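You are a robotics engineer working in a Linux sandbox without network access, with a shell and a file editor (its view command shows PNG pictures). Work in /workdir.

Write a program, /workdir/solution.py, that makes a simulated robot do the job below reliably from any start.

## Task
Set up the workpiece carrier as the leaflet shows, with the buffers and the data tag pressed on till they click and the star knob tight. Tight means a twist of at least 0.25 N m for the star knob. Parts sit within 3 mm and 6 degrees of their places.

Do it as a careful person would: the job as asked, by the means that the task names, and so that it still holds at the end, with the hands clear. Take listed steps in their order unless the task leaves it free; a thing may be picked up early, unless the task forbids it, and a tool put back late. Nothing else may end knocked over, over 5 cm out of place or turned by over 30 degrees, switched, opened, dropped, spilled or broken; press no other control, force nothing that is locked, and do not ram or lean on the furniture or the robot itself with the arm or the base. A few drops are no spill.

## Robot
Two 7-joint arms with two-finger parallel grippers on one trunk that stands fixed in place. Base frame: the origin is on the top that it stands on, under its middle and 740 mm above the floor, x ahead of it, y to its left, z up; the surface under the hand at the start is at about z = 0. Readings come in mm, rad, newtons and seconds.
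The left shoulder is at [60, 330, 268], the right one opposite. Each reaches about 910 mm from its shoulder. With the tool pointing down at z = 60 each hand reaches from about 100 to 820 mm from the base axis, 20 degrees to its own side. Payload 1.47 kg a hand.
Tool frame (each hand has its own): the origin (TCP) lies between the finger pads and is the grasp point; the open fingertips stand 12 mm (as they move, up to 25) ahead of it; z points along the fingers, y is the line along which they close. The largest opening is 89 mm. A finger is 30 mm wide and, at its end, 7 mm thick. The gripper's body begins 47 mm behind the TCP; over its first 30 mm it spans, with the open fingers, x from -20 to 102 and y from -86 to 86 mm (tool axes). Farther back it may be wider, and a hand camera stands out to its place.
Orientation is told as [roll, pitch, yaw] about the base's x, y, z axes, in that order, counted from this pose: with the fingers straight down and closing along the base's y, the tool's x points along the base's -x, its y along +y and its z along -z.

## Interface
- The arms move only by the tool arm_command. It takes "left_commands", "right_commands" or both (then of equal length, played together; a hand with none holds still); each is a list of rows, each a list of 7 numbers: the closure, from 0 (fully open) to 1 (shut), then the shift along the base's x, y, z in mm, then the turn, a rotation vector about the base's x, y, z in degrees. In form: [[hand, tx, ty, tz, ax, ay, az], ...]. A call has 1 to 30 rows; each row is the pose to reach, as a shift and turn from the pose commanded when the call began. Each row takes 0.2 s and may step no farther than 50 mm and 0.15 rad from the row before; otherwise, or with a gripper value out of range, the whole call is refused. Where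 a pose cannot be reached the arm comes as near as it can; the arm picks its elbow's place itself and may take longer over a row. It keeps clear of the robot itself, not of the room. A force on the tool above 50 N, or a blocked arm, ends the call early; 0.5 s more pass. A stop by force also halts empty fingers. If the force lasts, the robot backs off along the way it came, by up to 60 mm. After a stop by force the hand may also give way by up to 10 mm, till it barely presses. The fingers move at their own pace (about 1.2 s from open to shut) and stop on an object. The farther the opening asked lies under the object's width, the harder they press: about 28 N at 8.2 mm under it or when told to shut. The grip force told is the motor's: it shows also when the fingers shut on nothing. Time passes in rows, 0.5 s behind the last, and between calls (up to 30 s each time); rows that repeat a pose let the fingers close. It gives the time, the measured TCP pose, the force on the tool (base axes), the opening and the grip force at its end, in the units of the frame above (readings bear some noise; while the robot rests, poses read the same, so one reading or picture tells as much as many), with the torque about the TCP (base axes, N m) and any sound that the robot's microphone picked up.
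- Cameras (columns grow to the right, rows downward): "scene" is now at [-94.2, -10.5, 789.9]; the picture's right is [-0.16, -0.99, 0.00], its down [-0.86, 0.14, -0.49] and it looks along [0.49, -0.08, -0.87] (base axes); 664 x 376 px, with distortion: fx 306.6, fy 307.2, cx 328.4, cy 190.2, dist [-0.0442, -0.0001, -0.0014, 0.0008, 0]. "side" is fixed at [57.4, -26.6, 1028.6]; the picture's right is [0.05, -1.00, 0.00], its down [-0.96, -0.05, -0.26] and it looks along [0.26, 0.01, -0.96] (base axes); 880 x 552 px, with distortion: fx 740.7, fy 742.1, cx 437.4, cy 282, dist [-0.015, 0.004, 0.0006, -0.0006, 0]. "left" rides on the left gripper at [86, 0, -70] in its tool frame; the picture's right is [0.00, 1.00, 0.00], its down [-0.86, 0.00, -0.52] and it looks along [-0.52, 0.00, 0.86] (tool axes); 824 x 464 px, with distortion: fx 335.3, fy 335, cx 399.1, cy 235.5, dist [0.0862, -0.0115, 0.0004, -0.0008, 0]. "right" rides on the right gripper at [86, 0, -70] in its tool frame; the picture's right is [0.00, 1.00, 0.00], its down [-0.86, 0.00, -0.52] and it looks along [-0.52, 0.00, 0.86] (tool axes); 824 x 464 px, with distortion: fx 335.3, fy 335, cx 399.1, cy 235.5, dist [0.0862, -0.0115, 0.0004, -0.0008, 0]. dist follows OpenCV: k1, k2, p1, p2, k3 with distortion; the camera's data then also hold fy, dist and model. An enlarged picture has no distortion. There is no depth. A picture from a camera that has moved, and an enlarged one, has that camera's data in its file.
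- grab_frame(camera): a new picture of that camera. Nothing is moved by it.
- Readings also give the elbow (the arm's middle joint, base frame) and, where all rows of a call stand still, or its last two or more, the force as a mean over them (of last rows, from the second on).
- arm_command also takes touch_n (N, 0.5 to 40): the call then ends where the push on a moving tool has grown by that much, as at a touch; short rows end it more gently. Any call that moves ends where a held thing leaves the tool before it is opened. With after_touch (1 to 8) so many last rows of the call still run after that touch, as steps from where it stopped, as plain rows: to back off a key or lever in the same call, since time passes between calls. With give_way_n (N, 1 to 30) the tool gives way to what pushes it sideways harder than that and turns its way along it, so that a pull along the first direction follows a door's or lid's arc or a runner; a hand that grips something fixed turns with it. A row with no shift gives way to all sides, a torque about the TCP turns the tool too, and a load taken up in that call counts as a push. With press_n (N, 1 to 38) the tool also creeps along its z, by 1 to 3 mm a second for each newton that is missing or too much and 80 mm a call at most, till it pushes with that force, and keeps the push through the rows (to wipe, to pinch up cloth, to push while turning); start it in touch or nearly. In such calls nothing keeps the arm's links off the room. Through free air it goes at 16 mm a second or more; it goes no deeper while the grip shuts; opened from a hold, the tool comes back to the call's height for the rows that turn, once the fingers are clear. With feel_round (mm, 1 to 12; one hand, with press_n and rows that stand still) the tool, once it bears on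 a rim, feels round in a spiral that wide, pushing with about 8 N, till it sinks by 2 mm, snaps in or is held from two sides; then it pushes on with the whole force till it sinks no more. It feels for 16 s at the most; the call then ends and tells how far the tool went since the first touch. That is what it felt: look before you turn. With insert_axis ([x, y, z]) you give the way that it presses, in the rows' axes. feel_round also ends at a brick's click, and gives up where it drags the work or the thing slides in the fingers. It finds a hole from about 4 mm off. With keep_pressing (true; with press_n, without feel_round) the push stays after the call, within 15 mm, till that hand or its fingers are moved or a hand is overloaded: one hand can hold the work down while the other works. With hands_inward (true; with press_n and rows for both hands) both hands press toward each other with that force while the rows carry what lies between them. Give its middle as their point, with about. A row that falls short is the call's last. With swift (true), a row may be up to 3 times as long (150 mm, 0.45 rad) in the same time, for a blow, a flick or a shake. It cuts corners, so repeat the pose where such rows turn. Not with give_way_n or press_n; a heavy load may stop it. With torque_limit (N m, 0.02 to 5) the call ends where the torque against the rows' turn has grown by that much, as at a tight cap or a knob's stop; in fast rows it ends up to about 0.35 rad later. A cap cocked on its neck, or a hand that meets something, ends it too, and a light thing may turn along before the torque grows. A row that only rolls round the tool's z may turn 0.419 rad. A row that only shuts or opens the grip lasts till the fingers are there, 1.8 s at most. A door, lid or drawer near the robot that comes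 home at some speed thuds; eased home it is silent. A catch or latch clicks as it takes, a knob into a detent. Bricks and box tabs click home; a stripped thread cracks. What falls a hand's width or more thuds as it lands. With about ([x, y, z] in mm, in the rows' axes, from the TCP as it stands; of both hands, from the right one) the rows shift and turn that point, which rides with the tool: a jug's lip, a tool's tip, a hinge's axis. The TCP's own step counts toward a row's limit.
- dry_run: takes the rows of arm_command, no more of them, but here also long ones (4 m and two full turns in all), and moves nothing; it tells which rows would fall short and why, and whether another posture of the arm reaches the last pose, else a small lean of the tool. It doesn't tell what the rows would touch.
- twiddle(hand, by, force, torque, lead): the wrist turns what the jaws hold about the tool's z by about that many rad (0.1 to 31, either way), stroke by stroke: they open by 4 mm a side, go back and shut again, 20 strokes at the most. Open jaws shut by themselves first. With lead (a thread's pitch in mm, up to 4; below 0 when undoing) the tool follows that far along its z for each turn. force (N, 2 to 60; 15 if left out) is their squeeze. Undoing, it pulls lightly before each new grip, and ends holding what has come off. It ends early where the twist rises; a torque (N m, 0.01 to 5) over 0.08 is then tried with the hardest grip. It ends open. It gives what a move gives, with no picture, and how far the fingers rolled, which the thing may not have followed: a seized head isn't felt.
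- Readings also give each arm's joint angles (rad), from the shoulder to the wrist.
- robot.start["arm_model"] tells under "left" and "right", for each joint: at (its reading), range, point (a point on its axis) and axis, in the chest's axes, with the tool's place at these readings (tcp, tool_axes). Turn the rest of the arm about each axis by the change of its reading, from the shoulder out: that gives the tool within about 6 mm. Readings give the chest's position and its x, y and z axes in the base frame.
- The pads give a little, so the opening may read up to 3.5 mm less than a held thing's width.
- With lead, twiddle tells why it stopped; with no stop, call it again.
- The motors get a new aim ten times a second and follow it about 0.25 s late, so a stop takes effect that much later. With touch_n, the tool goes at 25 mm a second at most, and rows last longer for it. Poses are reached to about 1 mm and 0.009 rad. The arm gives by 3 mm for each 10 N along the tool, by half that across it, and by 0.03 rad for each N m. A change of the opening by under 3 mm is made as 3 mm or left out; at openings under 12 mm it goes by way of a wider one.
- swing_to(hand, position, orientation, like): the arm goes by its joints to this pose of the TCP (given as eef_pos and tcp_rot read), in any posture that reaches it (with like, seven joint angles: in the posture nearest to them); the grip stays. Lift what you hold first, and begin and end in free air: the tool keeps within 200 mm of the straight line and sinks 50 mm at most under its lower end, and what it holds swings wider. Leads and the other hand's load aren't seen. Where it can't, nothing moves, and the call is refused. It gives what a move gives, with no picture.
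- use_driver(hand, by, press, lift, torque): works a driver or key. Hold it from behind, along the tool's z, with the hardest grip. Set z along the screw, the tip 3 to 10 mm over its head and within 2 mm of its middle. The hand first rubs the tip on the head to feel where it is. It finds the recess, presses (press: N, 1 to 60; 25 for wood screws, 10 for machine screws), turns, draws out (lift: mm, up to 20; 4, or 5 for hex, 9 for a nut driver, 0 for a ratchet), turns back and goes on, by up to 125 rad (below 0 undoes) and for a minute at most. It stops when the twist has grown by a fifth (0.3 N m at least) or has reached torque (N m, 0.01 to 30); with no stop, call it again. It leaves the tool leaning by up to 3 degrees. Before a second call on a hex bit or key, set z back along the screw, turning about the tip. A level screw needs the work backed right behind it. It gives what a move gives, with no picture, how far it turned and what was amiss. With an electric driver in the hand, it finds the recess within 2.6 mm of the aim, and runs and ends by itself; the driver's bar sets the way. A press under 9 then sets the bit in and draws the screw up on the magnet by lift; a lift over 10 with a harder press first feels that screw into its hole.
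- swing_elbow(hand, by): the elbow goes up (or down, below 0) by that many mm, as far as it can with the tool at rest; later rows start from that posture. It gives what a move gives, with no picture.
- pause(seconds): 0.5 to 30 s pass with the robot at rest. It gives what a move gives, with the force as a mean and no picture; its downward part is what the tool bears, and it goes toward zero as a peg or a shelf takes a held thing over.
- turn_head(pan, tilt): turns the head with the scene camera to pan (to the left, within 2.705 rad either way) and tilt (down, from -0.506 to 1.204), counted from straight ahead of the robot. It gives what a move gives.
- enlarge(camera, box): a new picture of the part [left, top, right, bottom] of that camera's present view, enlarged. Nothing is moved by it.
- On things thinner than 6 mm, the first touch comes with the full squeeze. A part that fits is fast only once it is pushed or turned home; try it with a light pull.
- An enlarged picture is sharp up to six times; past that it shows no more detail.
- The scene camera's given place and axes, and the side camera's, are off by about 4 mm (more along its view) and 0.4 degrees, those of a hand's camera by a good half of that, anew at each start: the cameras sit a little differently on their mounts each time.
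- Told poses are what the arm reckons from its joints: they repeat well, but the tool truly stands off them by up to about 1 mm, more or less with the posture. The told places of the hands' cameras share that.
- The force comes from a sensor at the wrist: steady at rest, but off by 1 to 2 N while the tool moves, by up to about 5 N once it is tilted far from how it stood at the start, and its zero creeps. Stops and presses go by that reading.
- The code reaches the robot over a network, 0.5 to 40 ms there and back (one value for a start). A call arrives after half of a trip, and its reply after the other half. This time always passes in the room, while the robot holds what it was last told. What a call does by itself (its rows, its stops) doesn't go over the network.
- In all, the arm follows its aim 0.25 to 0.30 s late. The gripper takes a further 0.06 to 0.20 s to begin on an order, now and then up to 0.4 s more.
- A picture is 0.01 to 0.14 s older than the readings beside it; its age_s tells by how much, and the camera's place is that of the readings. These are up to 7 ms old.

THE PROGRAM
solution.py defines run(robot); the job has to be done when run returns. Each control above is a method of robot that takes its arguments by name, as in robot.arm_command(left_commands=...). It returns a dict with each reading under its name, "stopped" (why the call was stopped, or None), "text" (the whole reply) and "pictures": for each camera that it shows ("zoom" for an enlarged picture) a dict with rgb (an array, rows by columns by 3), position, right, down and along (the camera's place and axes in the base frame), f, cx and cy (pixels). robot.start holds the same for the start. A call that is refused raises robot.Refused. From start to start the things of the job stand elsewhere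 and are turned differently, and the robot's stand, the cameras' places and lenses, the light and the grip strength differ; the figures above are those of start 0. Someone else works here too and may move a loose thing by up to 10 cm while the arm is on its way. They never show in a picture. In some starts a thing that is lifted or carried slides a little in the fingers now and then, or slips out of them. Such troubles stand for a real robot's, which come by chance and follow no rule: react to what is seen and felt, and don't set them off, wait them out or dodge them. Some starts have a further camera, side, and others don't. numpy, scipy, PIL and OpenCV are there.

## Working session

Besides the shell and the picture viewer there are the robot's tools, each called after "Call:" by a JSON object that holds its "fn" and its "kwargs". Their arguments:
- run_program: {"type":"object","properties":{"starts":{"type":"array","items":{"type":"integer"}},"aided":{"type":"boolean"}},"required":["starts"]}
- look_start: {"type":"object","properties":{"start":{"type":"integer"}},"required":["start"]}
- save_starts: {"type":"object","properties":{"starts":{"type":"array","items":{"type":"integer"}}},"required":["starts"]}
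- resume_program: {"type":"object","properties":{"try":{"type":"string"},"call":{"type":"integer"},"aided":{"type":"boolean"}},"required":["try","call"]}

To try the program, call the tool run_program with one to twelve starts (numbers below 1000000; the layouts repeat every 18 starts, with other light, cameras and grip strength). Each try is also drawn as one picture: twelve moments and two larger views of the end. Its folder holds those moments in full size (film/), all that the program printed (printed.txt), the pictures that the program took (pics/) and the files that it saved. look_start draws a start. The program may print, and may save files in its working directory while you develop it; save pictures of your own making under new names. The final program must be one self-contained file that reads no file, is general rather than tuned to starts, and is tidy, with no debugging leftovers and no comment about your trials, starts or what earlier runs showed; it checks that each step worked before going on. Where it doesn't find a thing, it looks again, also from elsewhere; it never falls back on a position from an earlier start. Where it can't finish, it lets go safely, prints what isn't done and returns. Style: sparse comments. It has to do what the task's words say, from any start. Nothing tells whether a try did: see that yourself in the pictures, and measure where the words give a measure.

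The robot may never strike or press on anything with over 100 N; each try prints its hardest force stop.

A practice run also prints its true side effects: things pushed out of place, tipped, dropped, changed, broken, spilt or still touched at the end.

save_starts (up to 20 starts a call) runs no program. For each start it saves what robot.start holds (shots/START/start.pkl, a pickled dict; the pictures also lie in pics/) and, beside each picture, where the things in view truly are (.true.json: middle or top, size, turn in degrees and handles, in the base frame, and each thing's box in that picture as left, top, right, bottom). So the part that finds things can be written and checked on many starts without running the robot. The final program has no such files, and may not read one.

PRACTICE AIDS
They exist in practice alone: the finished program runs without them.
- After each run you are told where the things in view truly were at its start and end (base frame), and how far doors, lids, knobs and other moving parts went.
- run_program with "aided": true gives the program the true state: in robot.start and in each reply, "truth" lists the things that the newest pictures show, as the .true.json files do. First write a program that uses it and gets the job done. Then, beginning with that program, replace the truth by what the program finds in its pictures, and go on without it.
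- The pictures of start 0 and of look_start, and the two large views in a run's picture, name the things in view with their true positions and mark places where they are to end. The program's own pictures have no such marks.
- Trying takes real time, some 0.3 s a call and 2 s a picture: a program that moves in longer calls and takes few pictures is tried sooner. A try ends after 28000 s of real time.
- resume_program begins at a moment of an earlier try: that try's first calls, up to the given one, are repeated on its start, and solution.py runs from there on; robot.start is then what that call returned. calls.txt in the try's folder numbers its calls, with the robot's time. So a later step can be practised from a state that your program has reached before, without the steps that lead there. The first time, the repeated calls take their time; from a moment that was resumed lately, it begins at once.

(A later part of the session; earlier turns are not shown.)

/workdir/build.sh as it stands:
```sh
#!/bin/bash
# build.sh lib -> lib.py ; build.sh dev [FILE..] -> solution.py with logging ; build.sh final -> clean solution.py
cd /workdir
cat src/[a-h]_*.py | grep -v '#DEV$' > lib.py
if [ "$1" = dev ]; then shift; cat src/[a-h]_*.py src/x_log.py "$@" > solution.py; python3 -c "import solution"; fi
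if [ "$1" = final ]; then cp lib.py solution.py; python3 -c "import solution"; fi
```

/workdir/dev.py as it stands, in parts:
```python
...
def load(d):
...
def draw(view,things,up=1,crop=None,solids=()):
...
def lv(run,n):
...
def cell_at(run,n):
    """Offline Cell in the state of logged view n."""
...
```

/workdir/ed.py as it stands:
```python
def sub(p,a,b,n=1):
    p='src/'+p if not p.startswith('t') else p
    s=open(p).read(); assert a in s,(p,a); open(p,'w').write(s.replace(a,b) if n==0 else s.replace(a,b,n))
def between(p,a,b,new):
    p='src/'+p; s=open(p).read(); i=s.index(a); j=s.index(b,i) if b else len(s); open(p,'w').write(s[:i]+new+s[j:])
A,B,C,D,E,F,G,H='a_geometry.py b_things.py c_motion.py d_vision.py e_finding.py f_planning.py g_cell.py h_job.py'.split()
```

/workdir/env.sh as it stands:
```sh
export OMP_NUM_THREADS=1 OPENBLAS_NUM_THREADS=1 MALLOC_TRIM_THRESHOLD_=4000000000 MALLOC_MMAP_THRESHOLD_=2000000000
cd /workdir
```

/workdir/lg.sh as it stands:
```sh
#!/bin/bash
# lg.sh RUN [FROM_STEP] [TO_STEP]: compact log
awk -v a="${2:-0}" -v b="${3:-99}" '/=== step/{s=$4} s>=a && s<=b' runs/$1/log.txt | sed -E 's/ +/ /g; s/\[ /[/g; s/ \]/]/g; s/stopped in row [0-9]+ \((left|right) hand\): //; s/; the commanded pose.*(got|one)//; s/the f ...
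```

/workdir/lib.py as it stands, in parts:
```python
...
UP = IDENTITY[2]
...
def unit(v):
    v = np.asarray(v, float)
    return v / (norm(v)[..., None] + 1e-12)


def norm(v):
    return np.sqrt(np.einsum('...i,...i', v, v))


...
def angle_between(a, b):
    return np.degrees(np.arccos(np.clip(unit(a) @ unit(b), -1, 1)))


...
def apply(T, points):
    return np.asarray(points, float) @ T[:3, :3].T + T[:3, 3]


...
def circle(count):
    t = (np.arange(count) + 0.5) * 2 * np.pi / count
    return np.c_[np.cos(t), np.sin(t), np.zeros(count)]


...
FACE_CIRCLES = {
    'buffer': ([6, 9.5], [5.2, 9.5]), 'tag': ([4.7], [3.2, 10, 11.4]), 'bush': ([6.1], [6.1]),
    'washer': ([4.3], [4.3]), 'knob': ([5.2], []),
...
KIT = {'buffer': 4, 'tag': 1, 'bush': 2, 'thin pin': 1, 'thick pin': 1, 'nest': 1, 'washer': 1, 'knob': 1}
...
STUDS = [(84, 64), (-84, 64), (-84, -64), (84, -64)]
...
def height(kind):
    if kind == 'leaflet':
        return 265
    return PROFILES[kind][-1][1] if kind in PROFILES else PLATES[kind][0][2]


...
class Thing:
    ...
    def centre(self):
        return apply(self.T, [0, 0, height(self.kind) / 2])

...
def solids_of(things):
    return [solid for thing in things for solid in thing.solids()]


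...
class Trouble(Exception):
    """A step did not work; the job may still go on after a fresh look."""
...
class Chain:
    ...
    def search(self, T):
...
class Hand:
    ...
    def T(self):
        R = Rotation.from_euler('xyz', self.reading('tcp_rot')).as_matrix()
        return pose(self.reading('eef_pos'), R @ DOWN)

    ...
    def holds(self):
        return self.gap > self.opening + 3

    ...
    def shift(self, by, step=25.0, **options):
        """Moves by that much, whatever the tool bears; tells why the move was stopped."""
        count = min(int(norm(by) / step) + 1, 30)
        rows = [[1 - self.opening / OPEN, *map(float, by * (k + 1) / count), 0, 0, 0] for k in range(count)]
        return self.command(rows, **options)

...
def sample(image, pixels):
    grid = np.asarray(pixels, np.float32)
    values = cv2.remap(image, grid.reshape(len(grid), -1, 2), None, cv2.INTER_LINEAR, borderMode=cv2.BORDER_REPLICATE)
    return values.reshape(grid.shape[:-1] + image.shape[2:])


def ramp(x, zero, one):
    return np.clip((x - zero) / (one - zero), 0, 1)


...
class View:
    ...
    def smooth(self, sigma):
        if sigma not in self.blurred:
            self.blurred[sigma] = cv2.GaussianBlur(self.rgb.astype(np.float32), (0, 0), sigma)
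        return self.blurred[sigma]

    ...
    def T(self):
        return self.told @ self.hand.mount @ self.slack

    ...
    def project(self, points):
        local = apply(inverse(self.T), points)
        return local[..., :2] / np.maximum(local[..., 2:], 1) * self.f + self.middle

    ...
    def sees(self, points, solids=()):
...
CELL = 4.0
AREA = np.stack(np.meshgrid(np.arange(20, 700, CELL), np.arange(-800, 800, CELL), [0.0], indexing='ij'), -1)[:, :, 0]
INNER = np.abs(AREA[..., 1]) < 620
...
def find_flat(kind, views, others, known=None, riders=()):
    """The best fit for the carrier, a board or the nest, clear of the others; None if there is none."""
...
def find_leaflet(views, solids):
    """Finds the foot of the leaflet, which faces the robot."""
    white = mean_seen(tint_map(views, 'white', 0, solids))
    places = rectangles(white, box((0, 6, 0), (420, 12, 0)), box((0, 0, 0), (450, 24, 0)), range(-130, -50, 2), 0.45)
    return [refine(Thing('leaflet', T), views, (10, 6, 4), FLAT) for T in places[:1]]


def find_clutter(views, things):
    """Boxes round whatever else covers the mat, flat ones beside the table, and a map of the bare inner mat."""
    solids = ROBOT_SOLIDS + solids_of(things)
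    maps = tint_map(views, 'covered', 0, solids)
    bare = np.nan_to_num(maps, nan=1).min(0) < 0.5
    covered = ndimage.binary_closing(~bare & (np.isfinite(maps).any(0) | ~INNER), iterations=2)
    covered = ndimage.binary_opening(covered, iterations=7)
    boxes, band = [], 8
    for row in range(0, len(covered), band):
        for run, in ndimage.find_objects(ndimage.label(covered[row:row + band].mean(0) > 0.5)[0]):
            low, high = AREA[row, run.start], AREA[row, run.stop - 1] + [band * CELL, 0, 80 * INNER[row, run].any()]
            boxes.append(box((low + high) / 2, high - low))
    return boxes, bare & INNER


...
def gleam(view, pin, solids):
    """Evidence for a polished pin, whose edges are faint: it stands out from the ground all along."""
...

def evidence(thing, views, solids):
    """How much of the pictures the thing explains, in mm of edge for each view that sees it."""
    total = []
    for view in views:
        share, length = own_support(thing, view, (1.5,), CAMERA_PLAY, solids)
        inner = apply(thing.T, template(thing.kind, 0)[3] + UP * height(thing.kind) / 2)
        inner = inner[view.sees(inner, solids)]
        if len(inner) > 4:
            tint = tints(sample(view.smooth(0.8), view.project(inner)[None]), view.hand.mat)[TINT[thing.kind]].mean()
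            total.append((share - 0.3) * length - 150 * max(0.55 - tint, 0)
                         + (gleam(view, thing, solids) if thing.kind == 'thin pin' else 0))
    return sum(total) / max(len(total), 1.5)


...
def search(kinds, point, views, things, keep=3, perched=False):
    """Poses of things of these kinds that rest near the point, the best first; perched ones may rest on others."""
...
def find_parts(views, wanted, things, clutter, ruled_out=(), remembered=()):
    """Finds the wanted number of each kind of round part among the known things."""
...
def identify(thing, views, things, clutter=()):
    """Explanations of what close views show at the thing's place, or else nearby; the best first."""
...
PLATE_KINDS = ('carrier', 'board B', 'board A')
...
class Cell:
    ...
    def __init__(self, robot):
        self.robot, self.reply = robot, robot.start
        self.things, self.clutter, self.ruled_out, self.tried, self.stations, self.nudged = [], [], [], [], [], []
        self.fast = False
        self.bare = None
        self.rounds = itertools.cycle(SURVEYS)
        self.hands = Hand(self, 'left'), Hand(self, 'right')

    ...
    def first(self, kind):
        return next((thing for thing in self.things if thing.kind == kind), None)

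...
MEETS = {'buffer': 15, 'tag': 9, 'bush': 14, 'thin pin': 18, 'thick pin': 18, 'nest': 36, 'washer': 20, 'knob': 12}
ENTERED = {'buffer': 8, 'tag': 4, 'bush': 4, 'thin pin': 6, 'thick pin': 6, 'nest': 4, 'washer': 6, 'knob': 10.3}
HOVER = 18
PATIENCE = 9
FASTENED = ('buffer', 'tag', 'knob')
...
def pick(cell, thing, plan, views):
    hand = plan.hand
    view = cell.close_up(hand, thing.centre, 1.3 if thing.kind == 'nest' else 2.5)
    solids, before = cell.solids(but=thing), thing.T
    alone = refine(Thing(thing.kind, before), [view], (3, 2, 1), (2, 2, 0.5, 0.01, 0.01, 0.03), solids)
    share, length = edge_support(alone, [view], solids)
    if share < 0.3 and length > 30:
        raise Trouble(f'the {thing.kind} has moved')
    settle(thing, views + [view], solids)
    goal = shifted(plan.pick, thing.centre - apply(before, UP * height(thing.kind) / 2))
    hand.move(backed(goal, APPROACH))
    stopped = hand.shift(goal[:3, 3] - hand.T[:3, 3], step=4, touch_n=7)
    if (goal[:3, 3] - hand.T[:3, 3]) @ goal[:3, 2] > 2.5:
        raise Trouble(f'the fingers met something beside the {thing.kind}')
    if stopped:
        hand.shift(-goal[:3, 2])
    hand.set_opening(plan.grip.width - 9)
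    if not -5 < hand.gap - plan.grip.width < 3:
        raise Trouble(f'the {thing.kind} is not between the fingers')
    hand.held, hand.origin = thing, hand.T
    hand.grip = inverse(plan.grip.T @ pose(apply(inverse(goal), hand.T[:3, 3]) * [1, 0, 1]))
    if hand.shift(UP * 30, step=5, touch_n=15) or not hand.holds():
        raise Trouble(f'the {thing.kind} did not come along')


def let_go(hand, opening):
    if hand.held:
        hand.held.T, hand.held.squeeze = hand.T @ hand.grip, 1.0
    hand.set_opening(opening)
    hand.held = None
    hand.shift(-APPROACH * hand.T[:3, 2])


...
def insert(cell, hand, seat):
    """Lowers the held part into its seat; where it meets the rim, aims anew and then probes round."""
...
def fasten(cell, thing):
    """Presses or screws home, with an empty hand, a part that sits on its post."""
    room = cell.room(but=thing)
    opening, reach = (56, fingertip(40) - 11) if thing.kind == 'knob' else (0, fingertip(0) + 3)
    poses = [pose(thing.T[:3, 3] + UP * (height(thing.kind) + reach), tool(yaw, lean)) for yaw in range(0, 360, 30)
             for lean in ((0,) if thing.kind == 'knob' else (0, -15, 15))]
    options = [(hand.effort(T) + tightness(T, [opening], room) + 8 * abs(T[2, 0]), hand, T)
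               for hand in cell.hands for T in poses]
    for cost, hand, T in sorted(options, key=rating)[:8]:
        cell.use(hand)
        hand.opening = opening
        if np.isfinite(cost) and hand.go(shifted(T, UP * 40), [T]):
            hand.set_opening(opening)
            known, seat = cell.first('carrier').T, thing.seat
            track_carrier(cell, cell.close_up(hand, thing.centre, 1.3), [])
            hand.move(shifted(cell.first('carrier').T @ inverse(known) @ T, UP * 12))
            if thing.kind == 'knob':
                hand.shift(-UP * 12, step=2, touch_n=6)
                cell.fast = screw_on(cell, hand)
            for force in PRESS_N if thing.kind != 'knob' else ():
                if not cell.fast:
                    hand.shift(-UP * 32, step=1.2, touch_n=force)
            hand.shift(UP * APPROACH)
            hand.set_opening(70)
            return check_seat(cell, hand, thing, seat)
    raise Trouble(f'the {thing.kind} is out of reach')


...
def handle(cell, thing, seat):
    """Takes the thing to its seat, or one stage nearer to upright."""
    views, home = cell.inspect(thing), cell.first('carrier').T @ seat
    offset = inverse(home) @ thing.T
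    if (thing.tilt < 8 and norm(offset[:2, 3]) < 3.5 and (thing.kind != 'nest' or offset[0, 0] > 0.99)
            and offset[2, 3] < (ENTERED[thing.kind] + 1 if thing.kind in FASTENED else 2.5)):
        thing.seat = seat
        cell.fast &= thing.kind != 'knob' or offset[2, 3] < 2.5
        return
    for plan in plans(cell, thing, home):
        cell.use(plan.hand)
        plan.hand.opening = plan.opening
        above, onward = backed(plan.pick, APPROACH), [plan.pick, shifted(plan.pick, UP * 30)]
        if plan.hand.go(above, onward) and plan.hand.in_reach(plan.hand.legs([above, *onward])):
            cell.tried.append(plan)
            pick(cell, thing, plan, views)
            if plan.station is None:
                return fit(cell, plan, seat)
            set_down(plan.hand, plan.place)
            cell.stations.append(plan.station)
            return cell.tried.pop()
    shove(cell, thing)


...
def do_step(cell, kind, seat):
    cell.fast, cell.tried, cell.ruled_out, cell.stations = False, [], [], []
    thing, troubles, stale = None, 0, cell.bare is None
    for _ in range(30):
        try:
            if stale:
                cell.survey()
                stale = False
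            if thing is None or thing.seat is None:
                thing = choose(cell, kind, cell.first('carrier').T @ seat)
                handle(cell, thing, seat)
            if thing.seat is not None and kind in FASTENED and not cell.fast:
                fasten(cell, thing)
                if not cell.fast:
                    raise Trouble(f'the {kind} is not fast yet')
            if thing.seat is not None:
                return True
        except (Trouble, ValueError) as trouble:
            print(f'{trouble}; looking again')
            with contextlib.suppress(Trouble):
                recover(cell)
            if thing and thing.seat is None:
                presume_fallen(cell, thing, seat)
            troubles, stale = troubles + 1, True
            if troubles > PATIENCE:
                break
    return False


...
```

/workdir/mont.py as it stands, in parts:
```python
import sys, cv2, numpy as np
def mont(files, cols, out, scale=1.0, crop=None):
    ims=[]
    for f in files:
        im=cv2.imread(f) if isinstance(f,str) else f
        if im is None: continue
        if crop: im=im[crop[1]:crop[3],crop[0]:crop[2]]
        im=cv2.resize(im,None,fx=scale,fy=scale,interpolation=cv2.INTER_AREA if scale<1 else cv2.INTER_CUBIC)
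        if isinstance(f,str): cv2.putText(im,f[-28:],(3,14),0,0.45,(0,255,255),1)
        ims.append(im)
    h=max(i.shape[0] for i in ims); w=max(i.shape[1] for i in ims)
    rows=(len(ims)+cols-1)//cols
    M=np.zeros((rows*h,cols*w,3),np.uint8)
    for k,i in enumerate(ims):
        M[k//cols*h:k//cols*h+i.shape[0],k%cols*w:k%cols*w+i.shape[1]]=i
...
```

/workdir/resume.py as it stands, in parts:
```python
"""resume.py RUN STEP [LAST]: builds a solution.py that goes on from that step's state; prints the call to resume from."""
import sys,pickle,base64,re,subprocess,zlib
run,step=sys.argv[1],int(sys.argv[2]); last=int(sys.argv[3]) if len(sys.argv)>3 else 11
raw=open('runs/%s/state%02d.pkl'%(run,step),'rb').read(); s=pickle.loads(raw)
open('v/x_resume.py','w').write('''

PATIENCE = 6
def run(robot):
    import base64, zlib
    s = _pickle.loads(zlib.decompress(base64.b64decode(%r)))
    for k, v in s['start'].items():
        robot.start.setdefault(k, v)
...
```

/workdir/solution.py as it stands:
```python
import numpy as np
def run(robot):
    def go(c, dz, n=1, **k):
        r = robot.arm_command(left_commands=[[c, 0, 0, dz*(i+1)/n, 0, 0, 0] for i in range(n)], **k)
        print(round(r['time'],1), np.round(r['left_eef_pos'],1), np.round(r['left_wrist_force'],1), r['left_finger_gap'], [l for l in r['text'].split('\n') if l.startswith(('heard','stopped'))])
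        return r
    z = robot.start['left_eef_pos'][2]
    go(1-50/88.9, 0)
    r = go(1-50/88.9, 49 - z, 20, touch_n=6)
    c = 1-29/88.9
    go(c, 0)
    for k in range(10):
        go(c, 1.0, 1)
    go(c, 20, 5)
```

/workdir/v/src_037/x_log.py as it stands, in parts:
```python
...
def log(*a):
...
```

```bash
cd /workdir && . ./env.sh && cat > e.py <<'E'
from ed import *
sub(H,"""    if hand.shift(UP * 30, step=5, touch_n=15) or not hand.holds():
        raise Trouble(f'the {thing.kind} did not come along')
""","""    cell.refit = False
    if hand.shift(UP * max(30, MEETS[thing.kind] + 6), step=5, touch_n=15) and hand.holds():
        hand.shift(hand.origin[:3, 3] - hand.T[:3, 3], step=3, touch_n=5)
        let_go(hand, plan.opening)
    if not hand.holds():
        raise Trouble(f'the {thing.kind} did not come along')
""")
sub(H,"""            and offset[2, 3] < (ENTERED[thing.kind] + 1 if thing.kind in FASTENED else 2.5)):""",
"""            and offset[2, 3] < (ENTERED[thing.kind] + 1 if thing.kind in FASTENED else 2.5) and not cell.refit):""")
sub(H,"""                if not cell.fast:
                    raise Trouble(f'the {kind} is not fast yet')""","""                if not cell.fast:
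                    if kind != 'knob':
                        # A part that does not click has missed its catch; it is taken off and put on anew.
                        thing.seat, cell.refit = None, True
                    raise Trouble(f'the {kind} is not fast yet')""")
sub(H,"    cell.fast, cell.tried, cell.ruled_out, cell.stations = False, [], [], []","    cell.fast, cell.refit, cell.tried, cell.ruled_out, cell.stations = False, False, [], [], []")
sub(H,"PATIENCE = 9","PATIENCE = 12")
sub(H,"for _ in range(30):\n        try:","for _ in range(40):\n        try:")
sub(G,"        self.fast = False\n","        self.fast = self.refit = False\n")
sub(E,"""            low, high = AREA[row, run.start], AREA[row, run.stop - 1] + [band * CELL, 0, 80 * INNER[row, run].any()]
""","""            low, high = AREA[row, run.start], AREA[row, run.stop - 1] + [band * CELL, 0, 80 * INNER[row, run].any()]
""")
E
python3 e.py; ./build.sh lib; awk 'length>120' lib.py; cat > t37.py <<'E'
import sys; sys.path.insert(0,'v')
from dev import *
import lib_037
for run in sys.argv[1:]:
    hs={}; V=[lv(run,n) for n in range(1,5)]; c=cell_at(run,10); z=pickle.load(open('runs/%s/v010.pkl'%run,'rb'))
    for v in V: d=z['hands'][v.hand.name=='right']; v.hand.mat=d['mat']; v.hand.mount=d['mount']
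    out=[]
    for L in (lib_037,lib):
        t0=time.time(); flats=[]
        for kind in ('nest',*PLATE_KINDS): flats+=filter(None,[L.find_flat(kind,V,flats)])
        things=flats+L.find_leaflet(V,solids_of(flats))
        cl,bare=L.find_clutter(V,things)
        parts=L.find_parts(V,dict(KIT),things,cl)
        out.append((things+parts,cl,bare,time.time()-t0))
    (a,ca,ba,ta),(b,cb,bb,tb)=out
    diff=[(t.kind,t.centre.round(),round(t.score)) for t in b if not any(u.kind==t.kind and norm(u.centre-t.centre)<4 for u in a)]
    lost=[(t.kind,t.centre.round(),round(t.score)) for t in a if not any(u.kind==t.kind and norm(u.centre-t.centre)<4 for u in b)]
    edge=[round(T[1,3]+h[1]) for T,h,_ in cb if h[2]<1 and T[1,3]<0]
    print(run,len(a),len(b),'new',diff,'lost',lost,'bare diff',(ba!=bb[:,45:-45]).sum(),'edge',edge[::3],'tall right',[(round(T[0,3]),round(T[1,3]+h[1])) for T,h,_ in cb if h[2]>1 and T[1,3]<-500],round(ta),round(tb),flush=True)
E
(timeout 560 python3 t37.py 035_start{145,146,151,154,159} > v/o1.txt &  timeout 560 python3 t37.py 033_start{147,148,149,150,152} > v/o2.txt; wait); cat v/o1.txt v/o2.txt
```

```text
035_start145 16 16 new [] lost [] bare diff 113 edge [-644, -648, -736, -716, -700, -680, -628] tall right [] 37 34
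035_start146 16 16 new [] lost [] bare diff 112 edge [-644, -648, -736, -716, -700, -680, -624] tall right [] 30 39
035_start151 16 16 new [] lost [] bare diff 112 edge [-644, -648, -732, -712, -696, -676, -624] tall right [] 38 44
035_start154 16 16 new [] lost [] bare diff 113 edge [-644, -648, -692, -692, -692, -680, -628] tall right [] 47 42
035_start159 16 16 new [] lost [] bare diff 108 edge [-644, -684, -692, -692, -692, -672, -620] tall right [] 31 31
033_start147 16 16 new [] lost [] bare diff 112 edge [-644, -648, -692, -692, -692, -680, -624] tall right [] 31 30
033_start148 16 16 new [] lost [] bare diff 106 edge [-644, -684, -692, -692, -688, -672, -620] tall right [] 35 43
033_start149 16 16 new [] lost [] bare diff 113 edge [-644, -632, -640, -640, -640, -640, -620] tall right [] 44 44
033_start150 16 16 new [] lost [] bare diff 113 edge [-644, -648, -732, -712, -696, -676, -628] tall right [] 42 38
033_start152 16 16 new [] lost [] bare diff 111 edge [-644, -644, -692, -692, -692, -676, -624] tall right [] 30 30
```

```bash
cd /workdir && . ./env.sh && python3 - <<'E'
s=open('resume.py').read()
s=s.replace("s=pickle.loads(raw)\n","""s=pickle.loads(raw)
import numpy as np
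if s['bare'] is not None and s['bare'].shape[1]==310: s['bare']=np.pad(s['bare'],((0,0),(45,45)))
if len(sys.argv)>4:
    v=pickle.load(open('runs/%s/v%03d.pkl'%(run,int(sys.argv[4])),'rb'))
    for k in ('things','clutter','hands','reply'): s[k]=v[k]
raw=pickle.dumps(s)
""")
open('resume.py','w').write(s)
E
python3 resume.py 038_start184 3 4 42
```

```text
393.0 [['220', '393.0', 's', 'arm_command'], ['221', '393.0', 's', 'enlarge']]
```

Call:
{"fn": "resume_program", "kwargs": {"try": "038_start184", "call": 221}}

```text
start 184: the program ran to its end; ended at 1051 s after 346 calls; force stops 0; side effects: none; picture: runs/040_start184/film.png
truly, at the start (base frame, mm): carrier plate middle [276.0, 15.0, 39.0], turned -94.0 degrees; brass bush middle [253.0, -99.0, 18.0], turned 170.0 degrees; thin locating pin middle [483.0, -280.0, 11.0], turned -64.0 degrees; brass bush middle [238.0, -388.0, 12.0], turned 50.0 degrees; thick locating pin middle [143.0, -228.0, 11.0], turned 87.0 degrees; nest plate middle [385.0, -235.0, 38.0], turned -90.0 degrees; thick washer middle [355.0, 171.0, 14.0], turned 116.0 degrees; corner buffer middle [373.0, 363.0, 22.0], turned 95.0 degrees; corner buffer middle [445.0, 209.0, 16.0], turned 107.0 degrees; corner buffer middle [310.0, 281.0, 22.0], turned -99.0 degrees; corner buffer middle [409.0, 302.0, 22.0], turned -76.0 degrees; star knob middle [239.0, 206.0, 26.0], turned 104.0 degrees; data tag middle [260.0, 330.0, 19.0], turned 90.0 degrees; leaflet middle [571.0, -58.0, 133.0], turned -91.0 degrees; buffer board middle [320.0, 270.0, 9.0], turned -90.0 degrees; pin board middle [320.0, -235.0, 15.0], turned -90.0 degrees
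truly, at the end (base frame, mm): carrier plate middle [276.0, 15.0, 39.0], turned -94.0 degrees; brass bush middle [253.0, -99.0, 18.0], turned 169.0 degrees; thin locating pin middle [483.0, -280.0, 11.0], turned -64.0 degrees; brass bush middle [238.0, -388.0, 12.0], turned 50.0 degrees; thick locating pin middle [143.0, -228.0, 11.0], turned 87.0 degrees; nest plate middle [385.0, -235.0, 38.0], turned -90.0 degrees; thick washer middle [355.0, 171.0, 14.0], turned 115.0 degrees; corner buffer middle [334.0, -73.0, 30.0], turned 40.0 degrees; corner buffer middle [207.0, -64.0, 30.0], turned -134.0 degrees; corner buffer middle [218.0, 103.0, 30.0], turned -153.0 degrees; corner buffer middle [345.0, 94.0, 30.0], turned -61.0 degrees; star knob middle [239.0, 206.0, 26.0], turned 104.0 degrees; data tag middle [260.0, 330.0, 19.0], turned 90.0 degrees; orange wiper middle [302.0, 557.0, 19.0], its own corners [[203.0, 536.0, 26.0], [215.0, 613.0, 1.0], [401.0, 656.0, 1.0], [273.0, 512.0, 10.0]], 28% lying open; blue t-shirt middle [522.0, 576.0, 46.0], its own corners (two of the hem, then the upper outer ends) [[423.0, 619.0, 2.0], [455.0, 600.0, 1.0], [425.0, 536.0, 31.0], [425.0, 551.0, 4.0]], the middle of its top edge [580.0, 554.0, 79.0], 13% lying open; pin board middle [320.0, -235.0, 15.0], turned -90.0 degrees
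the buffer is not fast yet; looking again
the buffer is not fast yet; looking again
the buffer is not fast yet; looking again
the buffer is not fast yet; looking again
the buffer is not fast yet; looking again
the buffer is not where it was seen; looking again
the buffer is not where it was seen; looking again
not done: buffer
```

```bash
cd /workdir && W=170 ./lg.sh 040_start184 | grep -v "elbow\|things" | head -60; grep -c heard runs/040_start184/trace.txt
```

```text
 394.0 === step 3 buffer
 403.0 inspect buffer [207.01 -65.38 30.48] [1, 2] [('buffer', 1, 105), ('buffer', 2, 105), ('buffer', 179, 97), ('buffer', 178, 97)] [205.8 -65.7 30.02]
 410.7 inspect buffer [205.8 -65.7 30.02] [1, 2, 3] [('buffer', 1, 102), ('buffer', 1, 102), ('buffer', 179, 95), ('buffer', 180, 95)] [205.71 -65.65 30.14]
 417.7 inspect buffer [205.71 -65.65 30.14] [1, 2, 3] [('buffer', 1, 102), ('buffer', 1, 102), ('buffer', 180, 95), ('buffer', 179, 95)] [205.7 -65.66 30.14]
 427.5 carrier 4 0.88 590 [0. 0.04 0.81] 0.0
 437.9 fasten [-0.51 -1.12 -2.87] False
 440.7 carrier 5 0.87 568 [-0.2 0.19 0.46] 0.08
 440.7 seat buffer 0.68 [-0.14 -0.2 -0.81] 0.2
 440.7 TROUBLE the buffer is not fast yet
 505.5 inspect buffer [206.17 -65.33 28.47] [10, 11] [('buffer', 1, 106), ('buffer', 1, 105), ('buffer', 179, 98), ('buffer', 179, 97)] [205.99 -66.16 29.85]
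 512.8 inspect buffer [205.99 -66.16 29.85] [10, 11, 12] [('buffer', 1, 104), ('buffer', 1, 104), ('buffer', 179, 97), ('buffer', 179, 97)] [205.9 -66.16 29.88]
 520.4 inspect buffer [205.9 -66.16 29.88] [10, 11, 12] [('buffer', 1, 104), ('buffer', 1, 104), ('buffer', 179, 97), ('buffer', 179, 96)] [205.9 -66.16 29.89]
 520.4 plan right 2.93 b -10 w 38 10 final [-0.15 -0.09 -0.98] [210. -63. 48.] [-0.16 -0.08 -0.98]
 529.1 pregrasp 13 0.65 283 [-0.19 -0.48 -0.6]
 533.4 down [-0.13 -0.66 0.2] False [206.01 -66.28 29.9] 0
 535.0 shut 37.6 38 [-0.7 2.9 -0.1]
 537.8 in hand 0.58 [0.58 0.51 0.52 0.51 0.14 0.52 0.13] [-0.88 1.14 0.26] 0.2
 537.8 carrier 14 0.78 326 [-0.4 -1.77 0.14] -0.04
 541.1 lower 6 [-0.67 -0.14 12.25] True
 543.4 lower 15 [-0.47 -0.34 -0.35] False
 546.1 carrier 15 0.88 349 [-0.13 -0.11 -0.29] -0.11
 546.1 seat buffer 0.64 [-0.04 -0.19 -0.44] 0.1
 548.1 carrier 16 0.89 361 [-0.09 0.12 -0.] 0.08
 558.2 fasten [0.03 0.56 -3.17] False
 561.0 carrier 17 0.89 364 [0. -0.11 -0.41] -0.16
 561.0 seat buffer 0.66 [-0. -0.05 -0.54] 0.0
 561.0 TROUBLE the buffer is not fast yet
 629.5 inspect buffer [205.77 -66.15 30.] [22, 23] [('buffer', 1, 107), ('buffer', 1, 107), ('buffer', 179, 97), ('buffer', 179, 96)] [206.2 -65.71 29.67]
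 629.5 plan right 2.33 b 0 w 38 10 final [-0. -0. -1.] [207. -65. 48.] [0. -0. -1.]
 634.3 pregrasp 24 0.67 273 [0.34 0.06 -0.62]
 638.6 down [0.05 0.27 0.57] False [206.35 -65.63 29.8] 0
 640.2 shut 37.6 38 [-0.1 -0.1 0.7]
 642.9 in hand 0.56 [0.56 0.55 0.55 0.55 0.55 0.55 0.14] [-0.69 0.13 0.46] 0.5
 642.9 carrier 25 0.72 144 [-0.08 -1.31 0.1] -0.35
 646.4 lower 6 [0.25 -0.61 12.54] True
 648.7 lower 15 [0.15 -0.51 -0.56] False
 650.8 carrier 26 0.87 177 [0.19 -0.15 0.11] 0.02
 650.8 seat buffer 0.66 [-0.09 -0.08 -0.67] 0.1
 653.1 carrier 27 0.88 287 [-0.45 0.05 0.1] 0.03
 663.4 fasten [-0.01 0.21 -3.27] False
 666.2 carrier 28 0.89 285 [0.15 -0.02 0.01] -0.01
 666.2 seat buffer 0.66 [0.05 -0.09 -0.69] 0.0
 666.2 TROUBLE the buffer is not fast yet
 733.1 inspect buffer [206.44 -65.69 30.] [33, 34] [('buffer', 1, 105), ('buffer', 1, 105), ('buffer', 179, 95), ('buffer', 179, 95)] [206.23 -65.43 30.11]
 733.1 plan right 2.96 b 0 w 38 10 final [-0. -0. -1.] [206. -65. 48.] [0. -0. -1.]
 739.3 pregrasp 35 0.7 291 [0.29 -0.26 -0.26]
 743.5 down [0.2 -0.15 -0.22] False [206.4 -65.45 30.2] 0
 745.2 shut 37.2 38 [-0.2 -0.2 0.5]
 748.1 in hand 0.56 [0.55 0.56 0.56 0.56 0.56 0.56 0.14] [-1.77 -0.1 1.28] 3.0
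 748.1 carrier 36 0.74 150 [-0.03 -0.48 0.36] 0.02
 752.0 lower 6 [0.07 -0.5 13.2] True
 753.8 lower 15 [0.67 0.4 11.3] True
 755.6 in hand 0.56 [0.5 0.56 0.56 0.56 0.56 0.56 0.13] [-0.71 -0.07 -0.8] 6.9
 755.6 carrier 37 0.76 146 [0.07 0.19 0.06] 0.03
 759.5 lower 6 [-0.06 0.12 13.63] True
 761.1 lower 15 [0.24 -0.18 13.13] True
 762.8 in hand 0.6 [0.6 0.54 0.54 0.53 0.53 0.53 0.14] [0.02 0.26 -0.62] 0.2
 762.8 carrier 38 0.86 144 [0.01 -0.48 0.11] -0.01
 766.0 lower 6 [1.4 0.18 14.08] True
 767.5 lower 15 [1.2 0.08 13.68] True
0
```

```bash
cd /workdir && . ./env.sh && cat > t38.py <<'E'
from dev import *
ims=[]
for run,ns in (('040_start184',(1,2,3,5)),):
    for n in ns:
        v=lv(run,n); c=v.first('carrier')
        for at in STUDS:
            p=apply(c.T,[*at,38])
            if v.sees(p[None])[0]:
                im=draw(v,[],4,(p,24)); im=cv2.resize(im,(300,300)); cv2.putText(im,'%d %s'%(n,p[:2].round()),(3,15),0,0.5,(0,255,255)); ims.append(im)
for n in (30,31,32,37,38,39):
    v=lv('038_start184',n); p=[t for t in v.things if t.kind=='buffer' and t.seat is None][0].centre+UP*6
    im=cv2.resize(draw(v,[],4,(p,26)),(300,300)); cv2.putText(im,'038 %d'%n,(3,15),0,0.5,(0,255,255)); ims.append(im)
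while len(ims)%5: ims.append(ims[0]*0)
cv2.imwrite('v/m1.png',np.vstack([np.hstack(ims[i:i+5]) for i in range(0,len(ims),5)]))
E
python3 t38.py
```

```text
(no output)
```

View /workdir/v/m1.png

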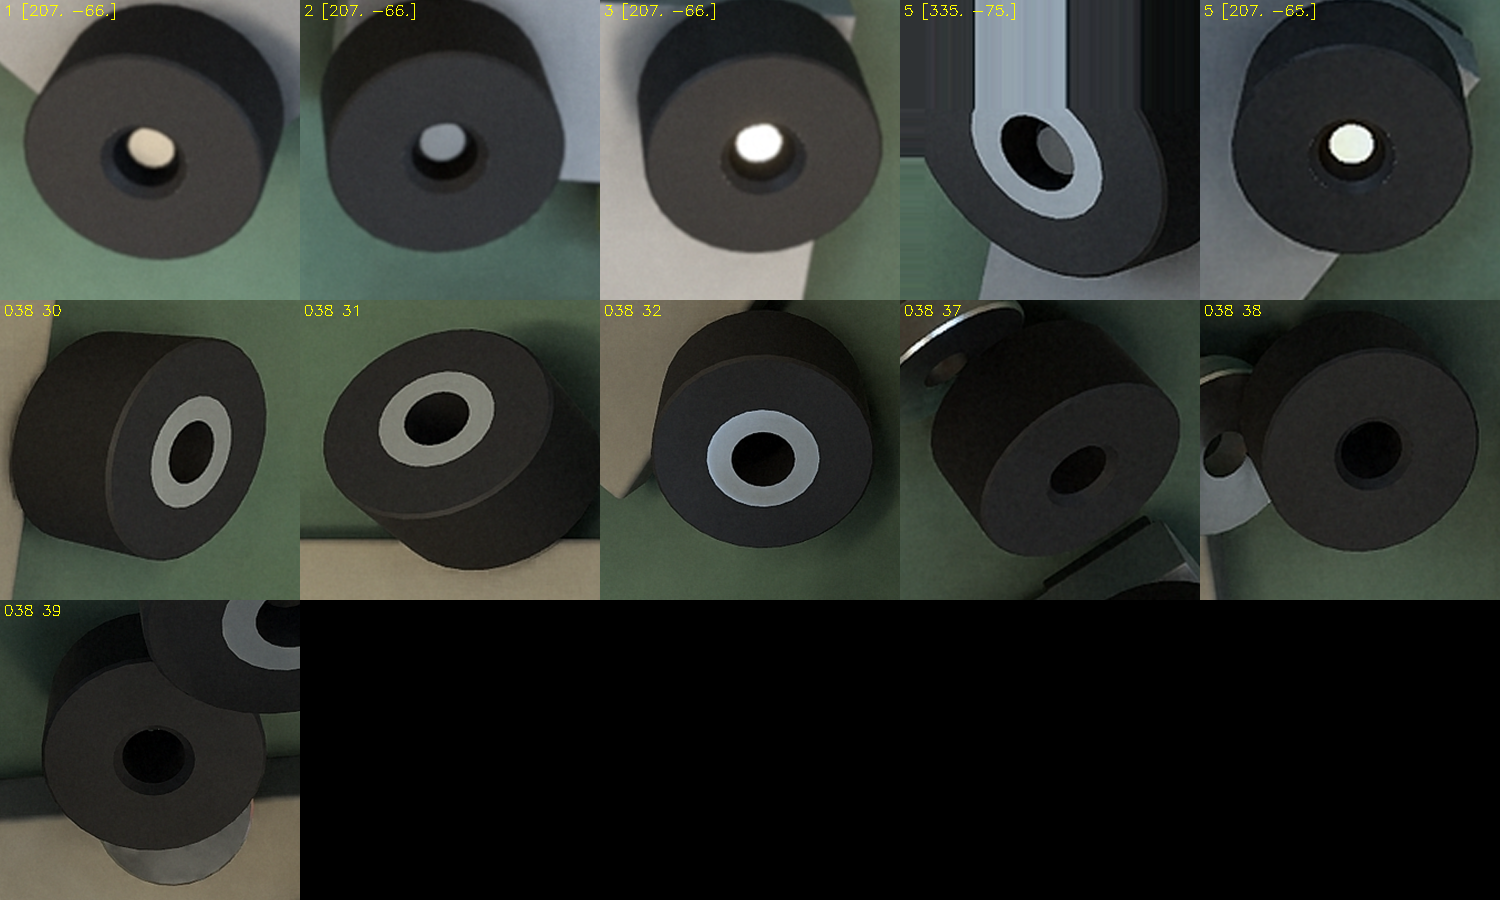

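```bash
cd /workdir && . ./env.sh; W=230 ./lg.sh 040_start184 | grep -v "elbow" | tail -14; grep -n "FACE_CIRCLES" -B12 -A8 src/d_vision.py | sed -n 1,60p; grep -n "def sample" -A8 src/*.py; grep -n "def smooth" -A8 src/d_vision.py; grep -n "def sees" -A10 src/d_vision.py
```

```text
 893.1 lower 15 [0.16 0.22 2.68] False
 895.6 carrier 50 0.87 188 [-0.39 -0.28 0.08] -0.02
 895.6 seat buffer 0.63 [0.08 -0.09 0.29] 0.1
 897.9 carrier 51 0.88 284 [-0.09 0.14 -0.05] 0.02
 908.3 fasten [0.5 0.57 -3.17] False
 911.1 carrier 52 0.89 292 [-0.05 0.02 -0.06] 0.0
 911.1 seat buffer 0.65 [0.22 -0.14 -0.26] 0.0
 911.1 TROUBLE the buffer is not fast yet
 946.4 things leaflet 476,-57,132 t0 s0; nest 384,-235,37 t0 s90; carrier 276,15,9 t0 s84; board B 319,-235,11 t0 s92; board A 321,270,5 t0 s65; knob 239,206,25 t5 s56; tag 262,330,19 t2 s143; bush 235,-387,10 t177 s72; bush 252,-
 979.6 inspect buffer [303.51 794.4 19.15] [57, 58] [('buffer', 90, 13), ('buffer', 90, 11), ('buffer', 90, 11), ('buffer', 54, 7)] [309.34 792.09 23.91]
 979.6 TROUBLE the buffer is not where it was seen
1018.4 things leaflet 476,-57,132 t0 s0; nest 384,-235,38 t0 s90; carrier 276,14,9 t0 s80; board B 319,-235,11 t0 s91; board A 321,269,5 t0 s63; knob 239,207,24 t1 s98; tag 261,331,15 t3 s110; bush 252,-99,17 t122 s81; bush 236,-3
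1050.5 inspect buffer [213.35 742.28 16.69] [63, 64] [('buffer', 90, 12), ('buffer', 90, 8), ('buffer', 90, 4), ('buffer', 90, 3)] [239.57 764.96 19.47]
1050.5 TROUBLE the buffer is not where it was seen
33-        crease = np.mean((normals[i] * normals[i + 1]).sum(-1)) < (0.8 if beside_face else 0.6)
34-        weight = np.where(below != above, 1.0, 0.5 * crease * below)
35-        weight[np.arange(count) % max(1, round(count * step / (2 * np.pi * profile[i][0]))) > 0] = 0
36-        pieces.append((P, tangents[i], weight))
37-    for i, (a, b) in enumerate(zip(rings, rings[1:])):
38-        if profile[i + 1][1] - profile[i][1] < 1.5:
39-            continue
40-        facing = ((eye - a) * normals[i + 1]).sum(1)
41-        for j in np.nonzero(facing * np.roll(facing, -1) < 0)[0]:
42-            k = (j + 1) % count
43-            share = facing[j] / (facing[j] - facing[k])
44-            pieces.append(line_piece(a[j] + share * (a[k] - a[j]), b[j] + share * (b[k] - b[j]), step))
45:    for outward, radii, z in zip((-1, 1), FACE_CIRCLES.get(kind, ()), (0, height(kind))):
46-        if unit(eye - UP * z)[2] * outward > 0.12:
47-            pieces += [circle_piece((0, 0, z), r, step) for r in radii]
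48-    points, tangents, weights = join(pieces)
49-    probes = points[:, None] + unit(eye - points)[:, None] * (0.6 * 1.35 ** np.arange(16))[:, None]
50-    radii, levels = np.array(profile, float).T
51-    limit = np.interp(probes[..., 2], levels + 1e-6 * np.arange(len(levels)), radii, left=0, right=0)
52-    if kind == 'knob':
53-        limit *= 1 + STAR_LOBE * (limit > 12) * np.cos(6 * np.arctan2(probes[..., 1], probes[..., 0]))
src/d_vision.py:123:def sample(image, pixels):
src/d_vision.py-124-    grid = np.asarray(pixels, np.float32)
src/d_vision.py-125-    values = cv2.remap(image, grid.reshape(len(grid), -1, 2), None, cv2.INTER_LINEAR, borderMode=cv2.BORDER_REPLICATE)
src/d_vision.py-126-    return values.reshape(grid.shape[:-1] + image.shape[2:])
src/d_vision.py-127-
src/d_vision.py-128-
src/d_vision.py-129-def ramp(x, zero, one):
src/d_vision.py-130-    return np.clip((x - zero) / (one - zero), 0, 1)
src/d_vision.py-131-
180:    def smooth(self, sigma):
181-        if sigma not in self.blurred:
182-            self.blurred[sigma] = cv2.GaussianBlur(self.rgb.astype(np.float32), (0, 0), sigma)
183-        return self.blurred[sigma]
184-
185-    @functools.cached_property
186-    def edges(self):
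187-        return edge_layers(self.smooth(0.8)).max(0)
188-
214:    def sees(self, points, solids=()):
215-        pixels = self.project(points)
216-        seen = ((pixels > 3) & (pixels < self.size - 4)).all(1)
217-        if seen.any():
218-            inside = points[seen]
219-            seen[seen] = ~hidden(inside, self.eye, self.fingers, 0.7) & ~hidden(inside, self.eye, solids, -0.5)
220-        return seen
221-
222-
223-def spacing(view, thing):
224-    return max(1.5, round(5 / view.scale(thing.centre)) / 2)
```

```bash
cd /workdir && . ./env.sh && grep " things " runs/040_start184/log.txt | grep -o "buffer [-0-9,]* t[0-9]* s[0-9]*" | tr '\n' ';'; python3 - <<'E'
from dev import *
from ed import *
ims=[]
for n in (53,54,55,56):
    v=lv('040_start184',n); im=draw(v,[])
    for T,h,_ in v.s['clutter']:
        P=v.project(apply(T,np.array([[-1,-1,0],[1,-1,0],[1,1,0],[-1,1,0]])*h)*[1,1,0])
        if np.abs(P).max()<3000: cv2.polylines(im,[P.round().astype(np.int32)],True,(0,255,255) if h[2]>1 else (255,255,0))
    for p in ([303,794,19],[213,742,16]): cv2.circle(im,tuple(v.project(np.array(p,float)).round().astype(int).tolist()),14,(0,0,255),2)
    ims.append(im)
cv2.imwrite('v/m1.png',np.vstack([np.hstack(ims[:2]),np.hstack(ims[2:])]))
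E
```

```text
buffer 206,-65,28 t2 s67;buffer 205,-66,30 t0 s22;buffer 206,-65,30 t0 s22;buffer 206,-64,29 t1 s77;buffer 303,794,19 t96 s29;buffer 213,742,16 t89 s27;
```

View /workdir/v/m1.png

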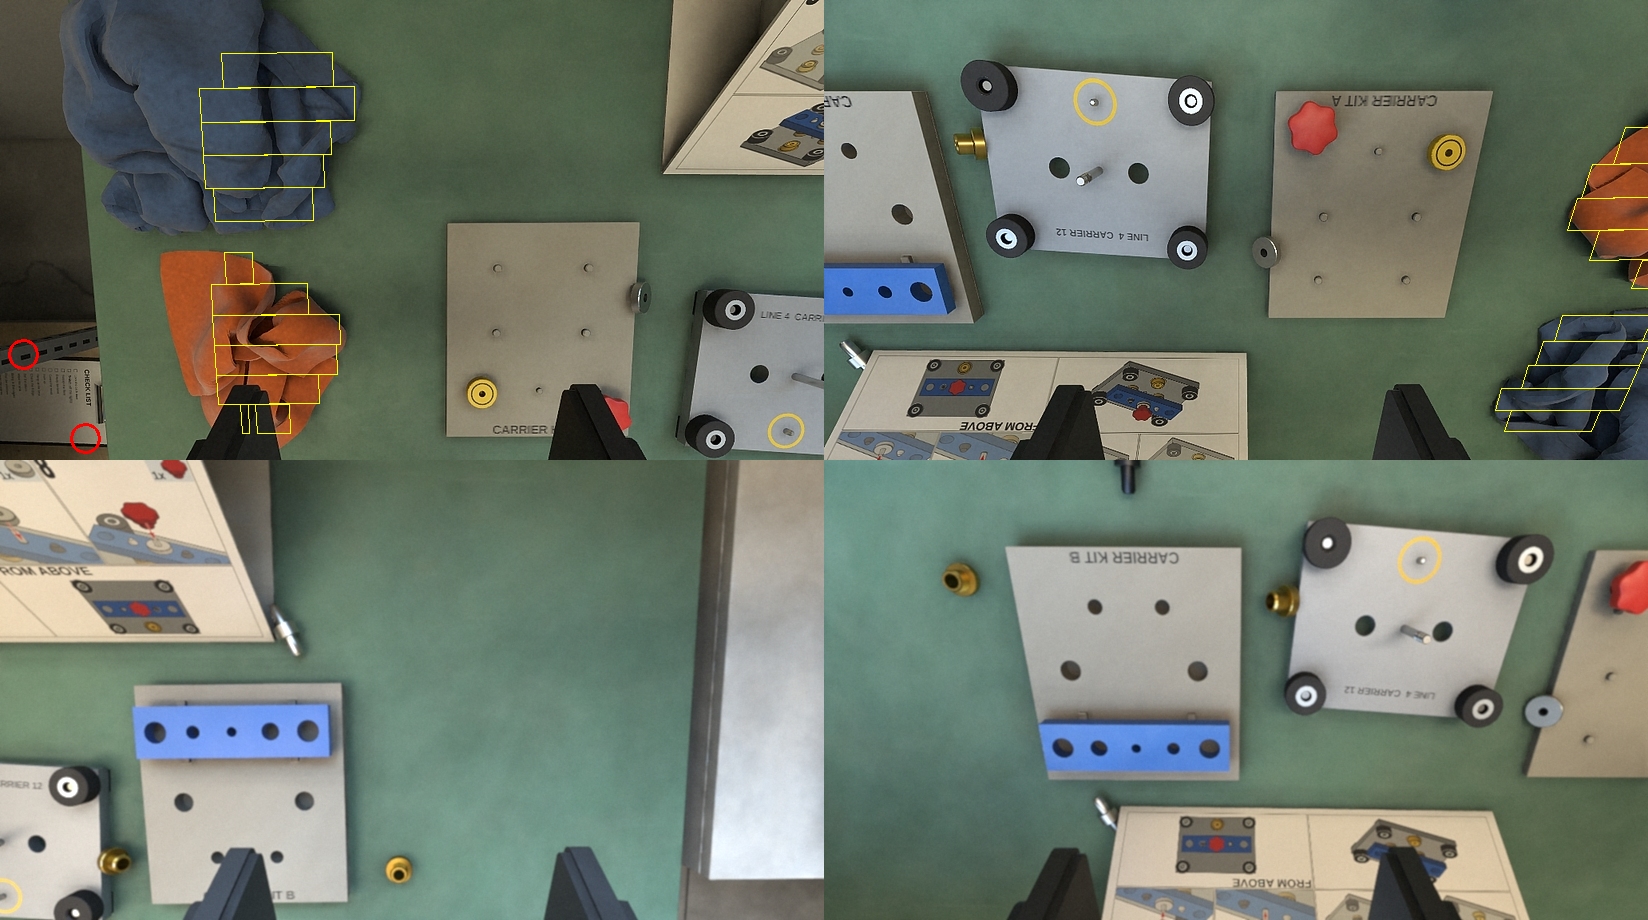

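```bash
cd /workdir && . ./env.sh && cat > e.py <<'E'
from ed import *
sub(B,"'buffer': ([6, 9.5], [5.2, 9.5])","'buffer': ([6.9], [5.2, 9.5])")
sub(E,'''def evidence(thing''','''def ring_misfit(view, buffer, solids):
    """A penalty for a buffer whose pale ring shows on what should be its under side, or is missing on its top."""
    facing = unit(view.eye - buffer.centre) @ buffer.axis
    ring, rubber = (apply(buffer.T, circle(16) * r + UP * height('buffer') * (facing > 0)) for r in (8, 14))
    light = np.log(sample(view.smooth(0.8), view.project(np.array([ring, rubber]))).mean(2) + 20)
    pale = ramp(light[0] - light[1], 0.15, 0.4)
    return 35 * abs(facing) * np.mean(np.abs(pale - (facing > 0)) * view.sees(ring, solids))


def evidence(thing''')
sub(E,"""                         + (gleam(view, thing, solids) if thing.kind == 'thin pin' else 0))""",
"""                         + (gleam(view, thing, solids) if thing.kind == 'thin pin' else 0)
                         - (ring_misfit(view, thing, solids) if thing.kind == 'buffer' else 0))""")
sub(H,"# A part that does not click has missed its catch; it is taken off and put on anew.","# A part that does not click is looked at again, taken off and put on anew.")
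E
python3 e.py; ./build.sh lib; cat > t39.py <<'E'
from dev import *
import re
cases=[('038_start184',[37,38]),('040_start184',[1,2]),('040_start184',[10,11]),('038_start184',[30,31])]
for d in sorted(glob.glob('runs/035_*'))+sorted(glob.glob('runs/033_*')):
    L=[l for l in open(d+'/log.txt') if 'inspect buffer' in l]
    for l in L:
        ns=eval(re.findall(r'\[[^\]]*\]',l)[1]); tilt=int(re.search(r"\('buffer', (\d+)",l)[1])
        if tilt>60 or l is L[1]: cases.append((d[5:],ns))
for run,ns in cases[int(sys.argv[1])::2]:
    V=[lv(run,n) for n in ns]; v=V[-1]; 
    loose=[t for t in v.things if t.kind=='buffer' and t.seat is None]
    t=min(loose,key=lambda t:norm(v.project(t.centre)-v.size/2)); others=[o for o in v.things if o is not t]
    o=identify(t,V,others); b=o[0]; r=[x for x in o if angle_between(x.axis,b.axis)>25]
    print(run,ns,round(b.tilt),round(b.score),'rival',r and (round(r[0].tilt),round(r[0].score)),'misfit',[round(lib.ring_misfit(w,b,solids_of(others)),1) for w in V],flush=True)
E
(timeout 560 python3 t39.py 0 > v/o1.txt &  timeout 560 python3 t39.py 1 > v/o2.txt; wait); cat v/o1.txt v/o2.txt | sed 's/np.float64//g'
```

```text
038_start184 [37, 38] 159 101 rival (20, 67) misfit [(0.0), (0.0)]
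040_start184 [10, 11] 180 118 rival (1, 76) misfit [(0.0), (0.0)]
035_start145 [16, 17] 0 183 rival (180, 75) misfit [(0.0), (0.0)]
035_start151 [16, 17] 0 180 rival (180, 73) misfit [(0.0), (0.0)]
035_start154 [37, 38] 90 72 rival (90, 71) misfit [(2.7), (0.0)]
035_start154 [37, 38, 39, 40] 90 101 rival (90, 71) misfit [(0.9), (0.0), (0.1), (0.0)]
035_start161 [16, 17] 0 181 rival (180, 73) misfit [(0.0), (0.0)]
035_start167 [17, 18] 0 177 rival (180, 70) misfit [(0.0), (0.0)]
035_start173 [16, 17] 0 174 rival (179, 65) misfit [(0.0), (0.0)]
035_start178 [16, 17] 0 181 rival (180, 74) misfit [(0.0), (0.0)]
033_start147 [16, 17] 0 175 rival (179, 67) misfit [(0.0), (0.0)]
033_start149 [16, 17] 0 180 rival (180, 73) misfit [(0.0), (0.0)]
033_start152 [16, 17] 0 178 rival (179, 65) misfit [(0.0), (0.0)]
033_start155 [16, 17] 1 172 rival (179, 64) misfit [(0.0), (0.0)]
033_start157 [17, 18] 3 150 rival (177, 54) misfit [(0.0), (0.0)]
033_start160 [16, 17] 0 182 rival (180, 73) misfit [(0.0), (0.0)]
040_start184 [1, 2] 180 118 rival (2, 76) misfit [(0.0), (0.0)]
038_start184 [30, 31] 23 158 rival (159, 67) misfit [(0.0), (0.0)]
035_start146 [16, 17] 0 180 rival (180, 71) misfit [(0.0), (0.0)]
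035_start154 [16, 17] 28 159 rival (153, 62) misfit [(0.0), (0.0)]
035_start154 [37, 38, 39] 90 87 rival (90, 70) misfit [(2.1), (0.0), (0.0)]
035_start159 [17, 18] 0 175 rival (180, 67) misfit [(0.0), (0.0)]
035_start165 [16, 17] 0 174 rival (179, 67) misfit [(0.0), (0.0)]
035_start170 [16, 17] 0 178 rival (179, 70) misfit [(0.0), (0.0)]
035_start176 [24, 25] 0 177 rival (180, 69) misfit [(0.0), (0.0)]
033_start144 [16, 17] 0 179 rival (180, 72) misfit [(0.0), (0.0)]
033_start148 [16, 17] 0 175 rival (180, 68) misfit [(0.0), (0.0)]
033_start150 [16, 17] 0 184 rival (180, 76) misfit [(0.0), (0.0)]
033_start153 [16, 17] 0 171 rival (180, 66) misfit [(0.0), (0.0)]
033_start156 [16, 17] 0 173 rival (180, 66) misfit [(0.0), (0.0)]
033_start158 [16, 17] 0 179 rival (180, 72) misfit [(0.0), (0.0)]
```

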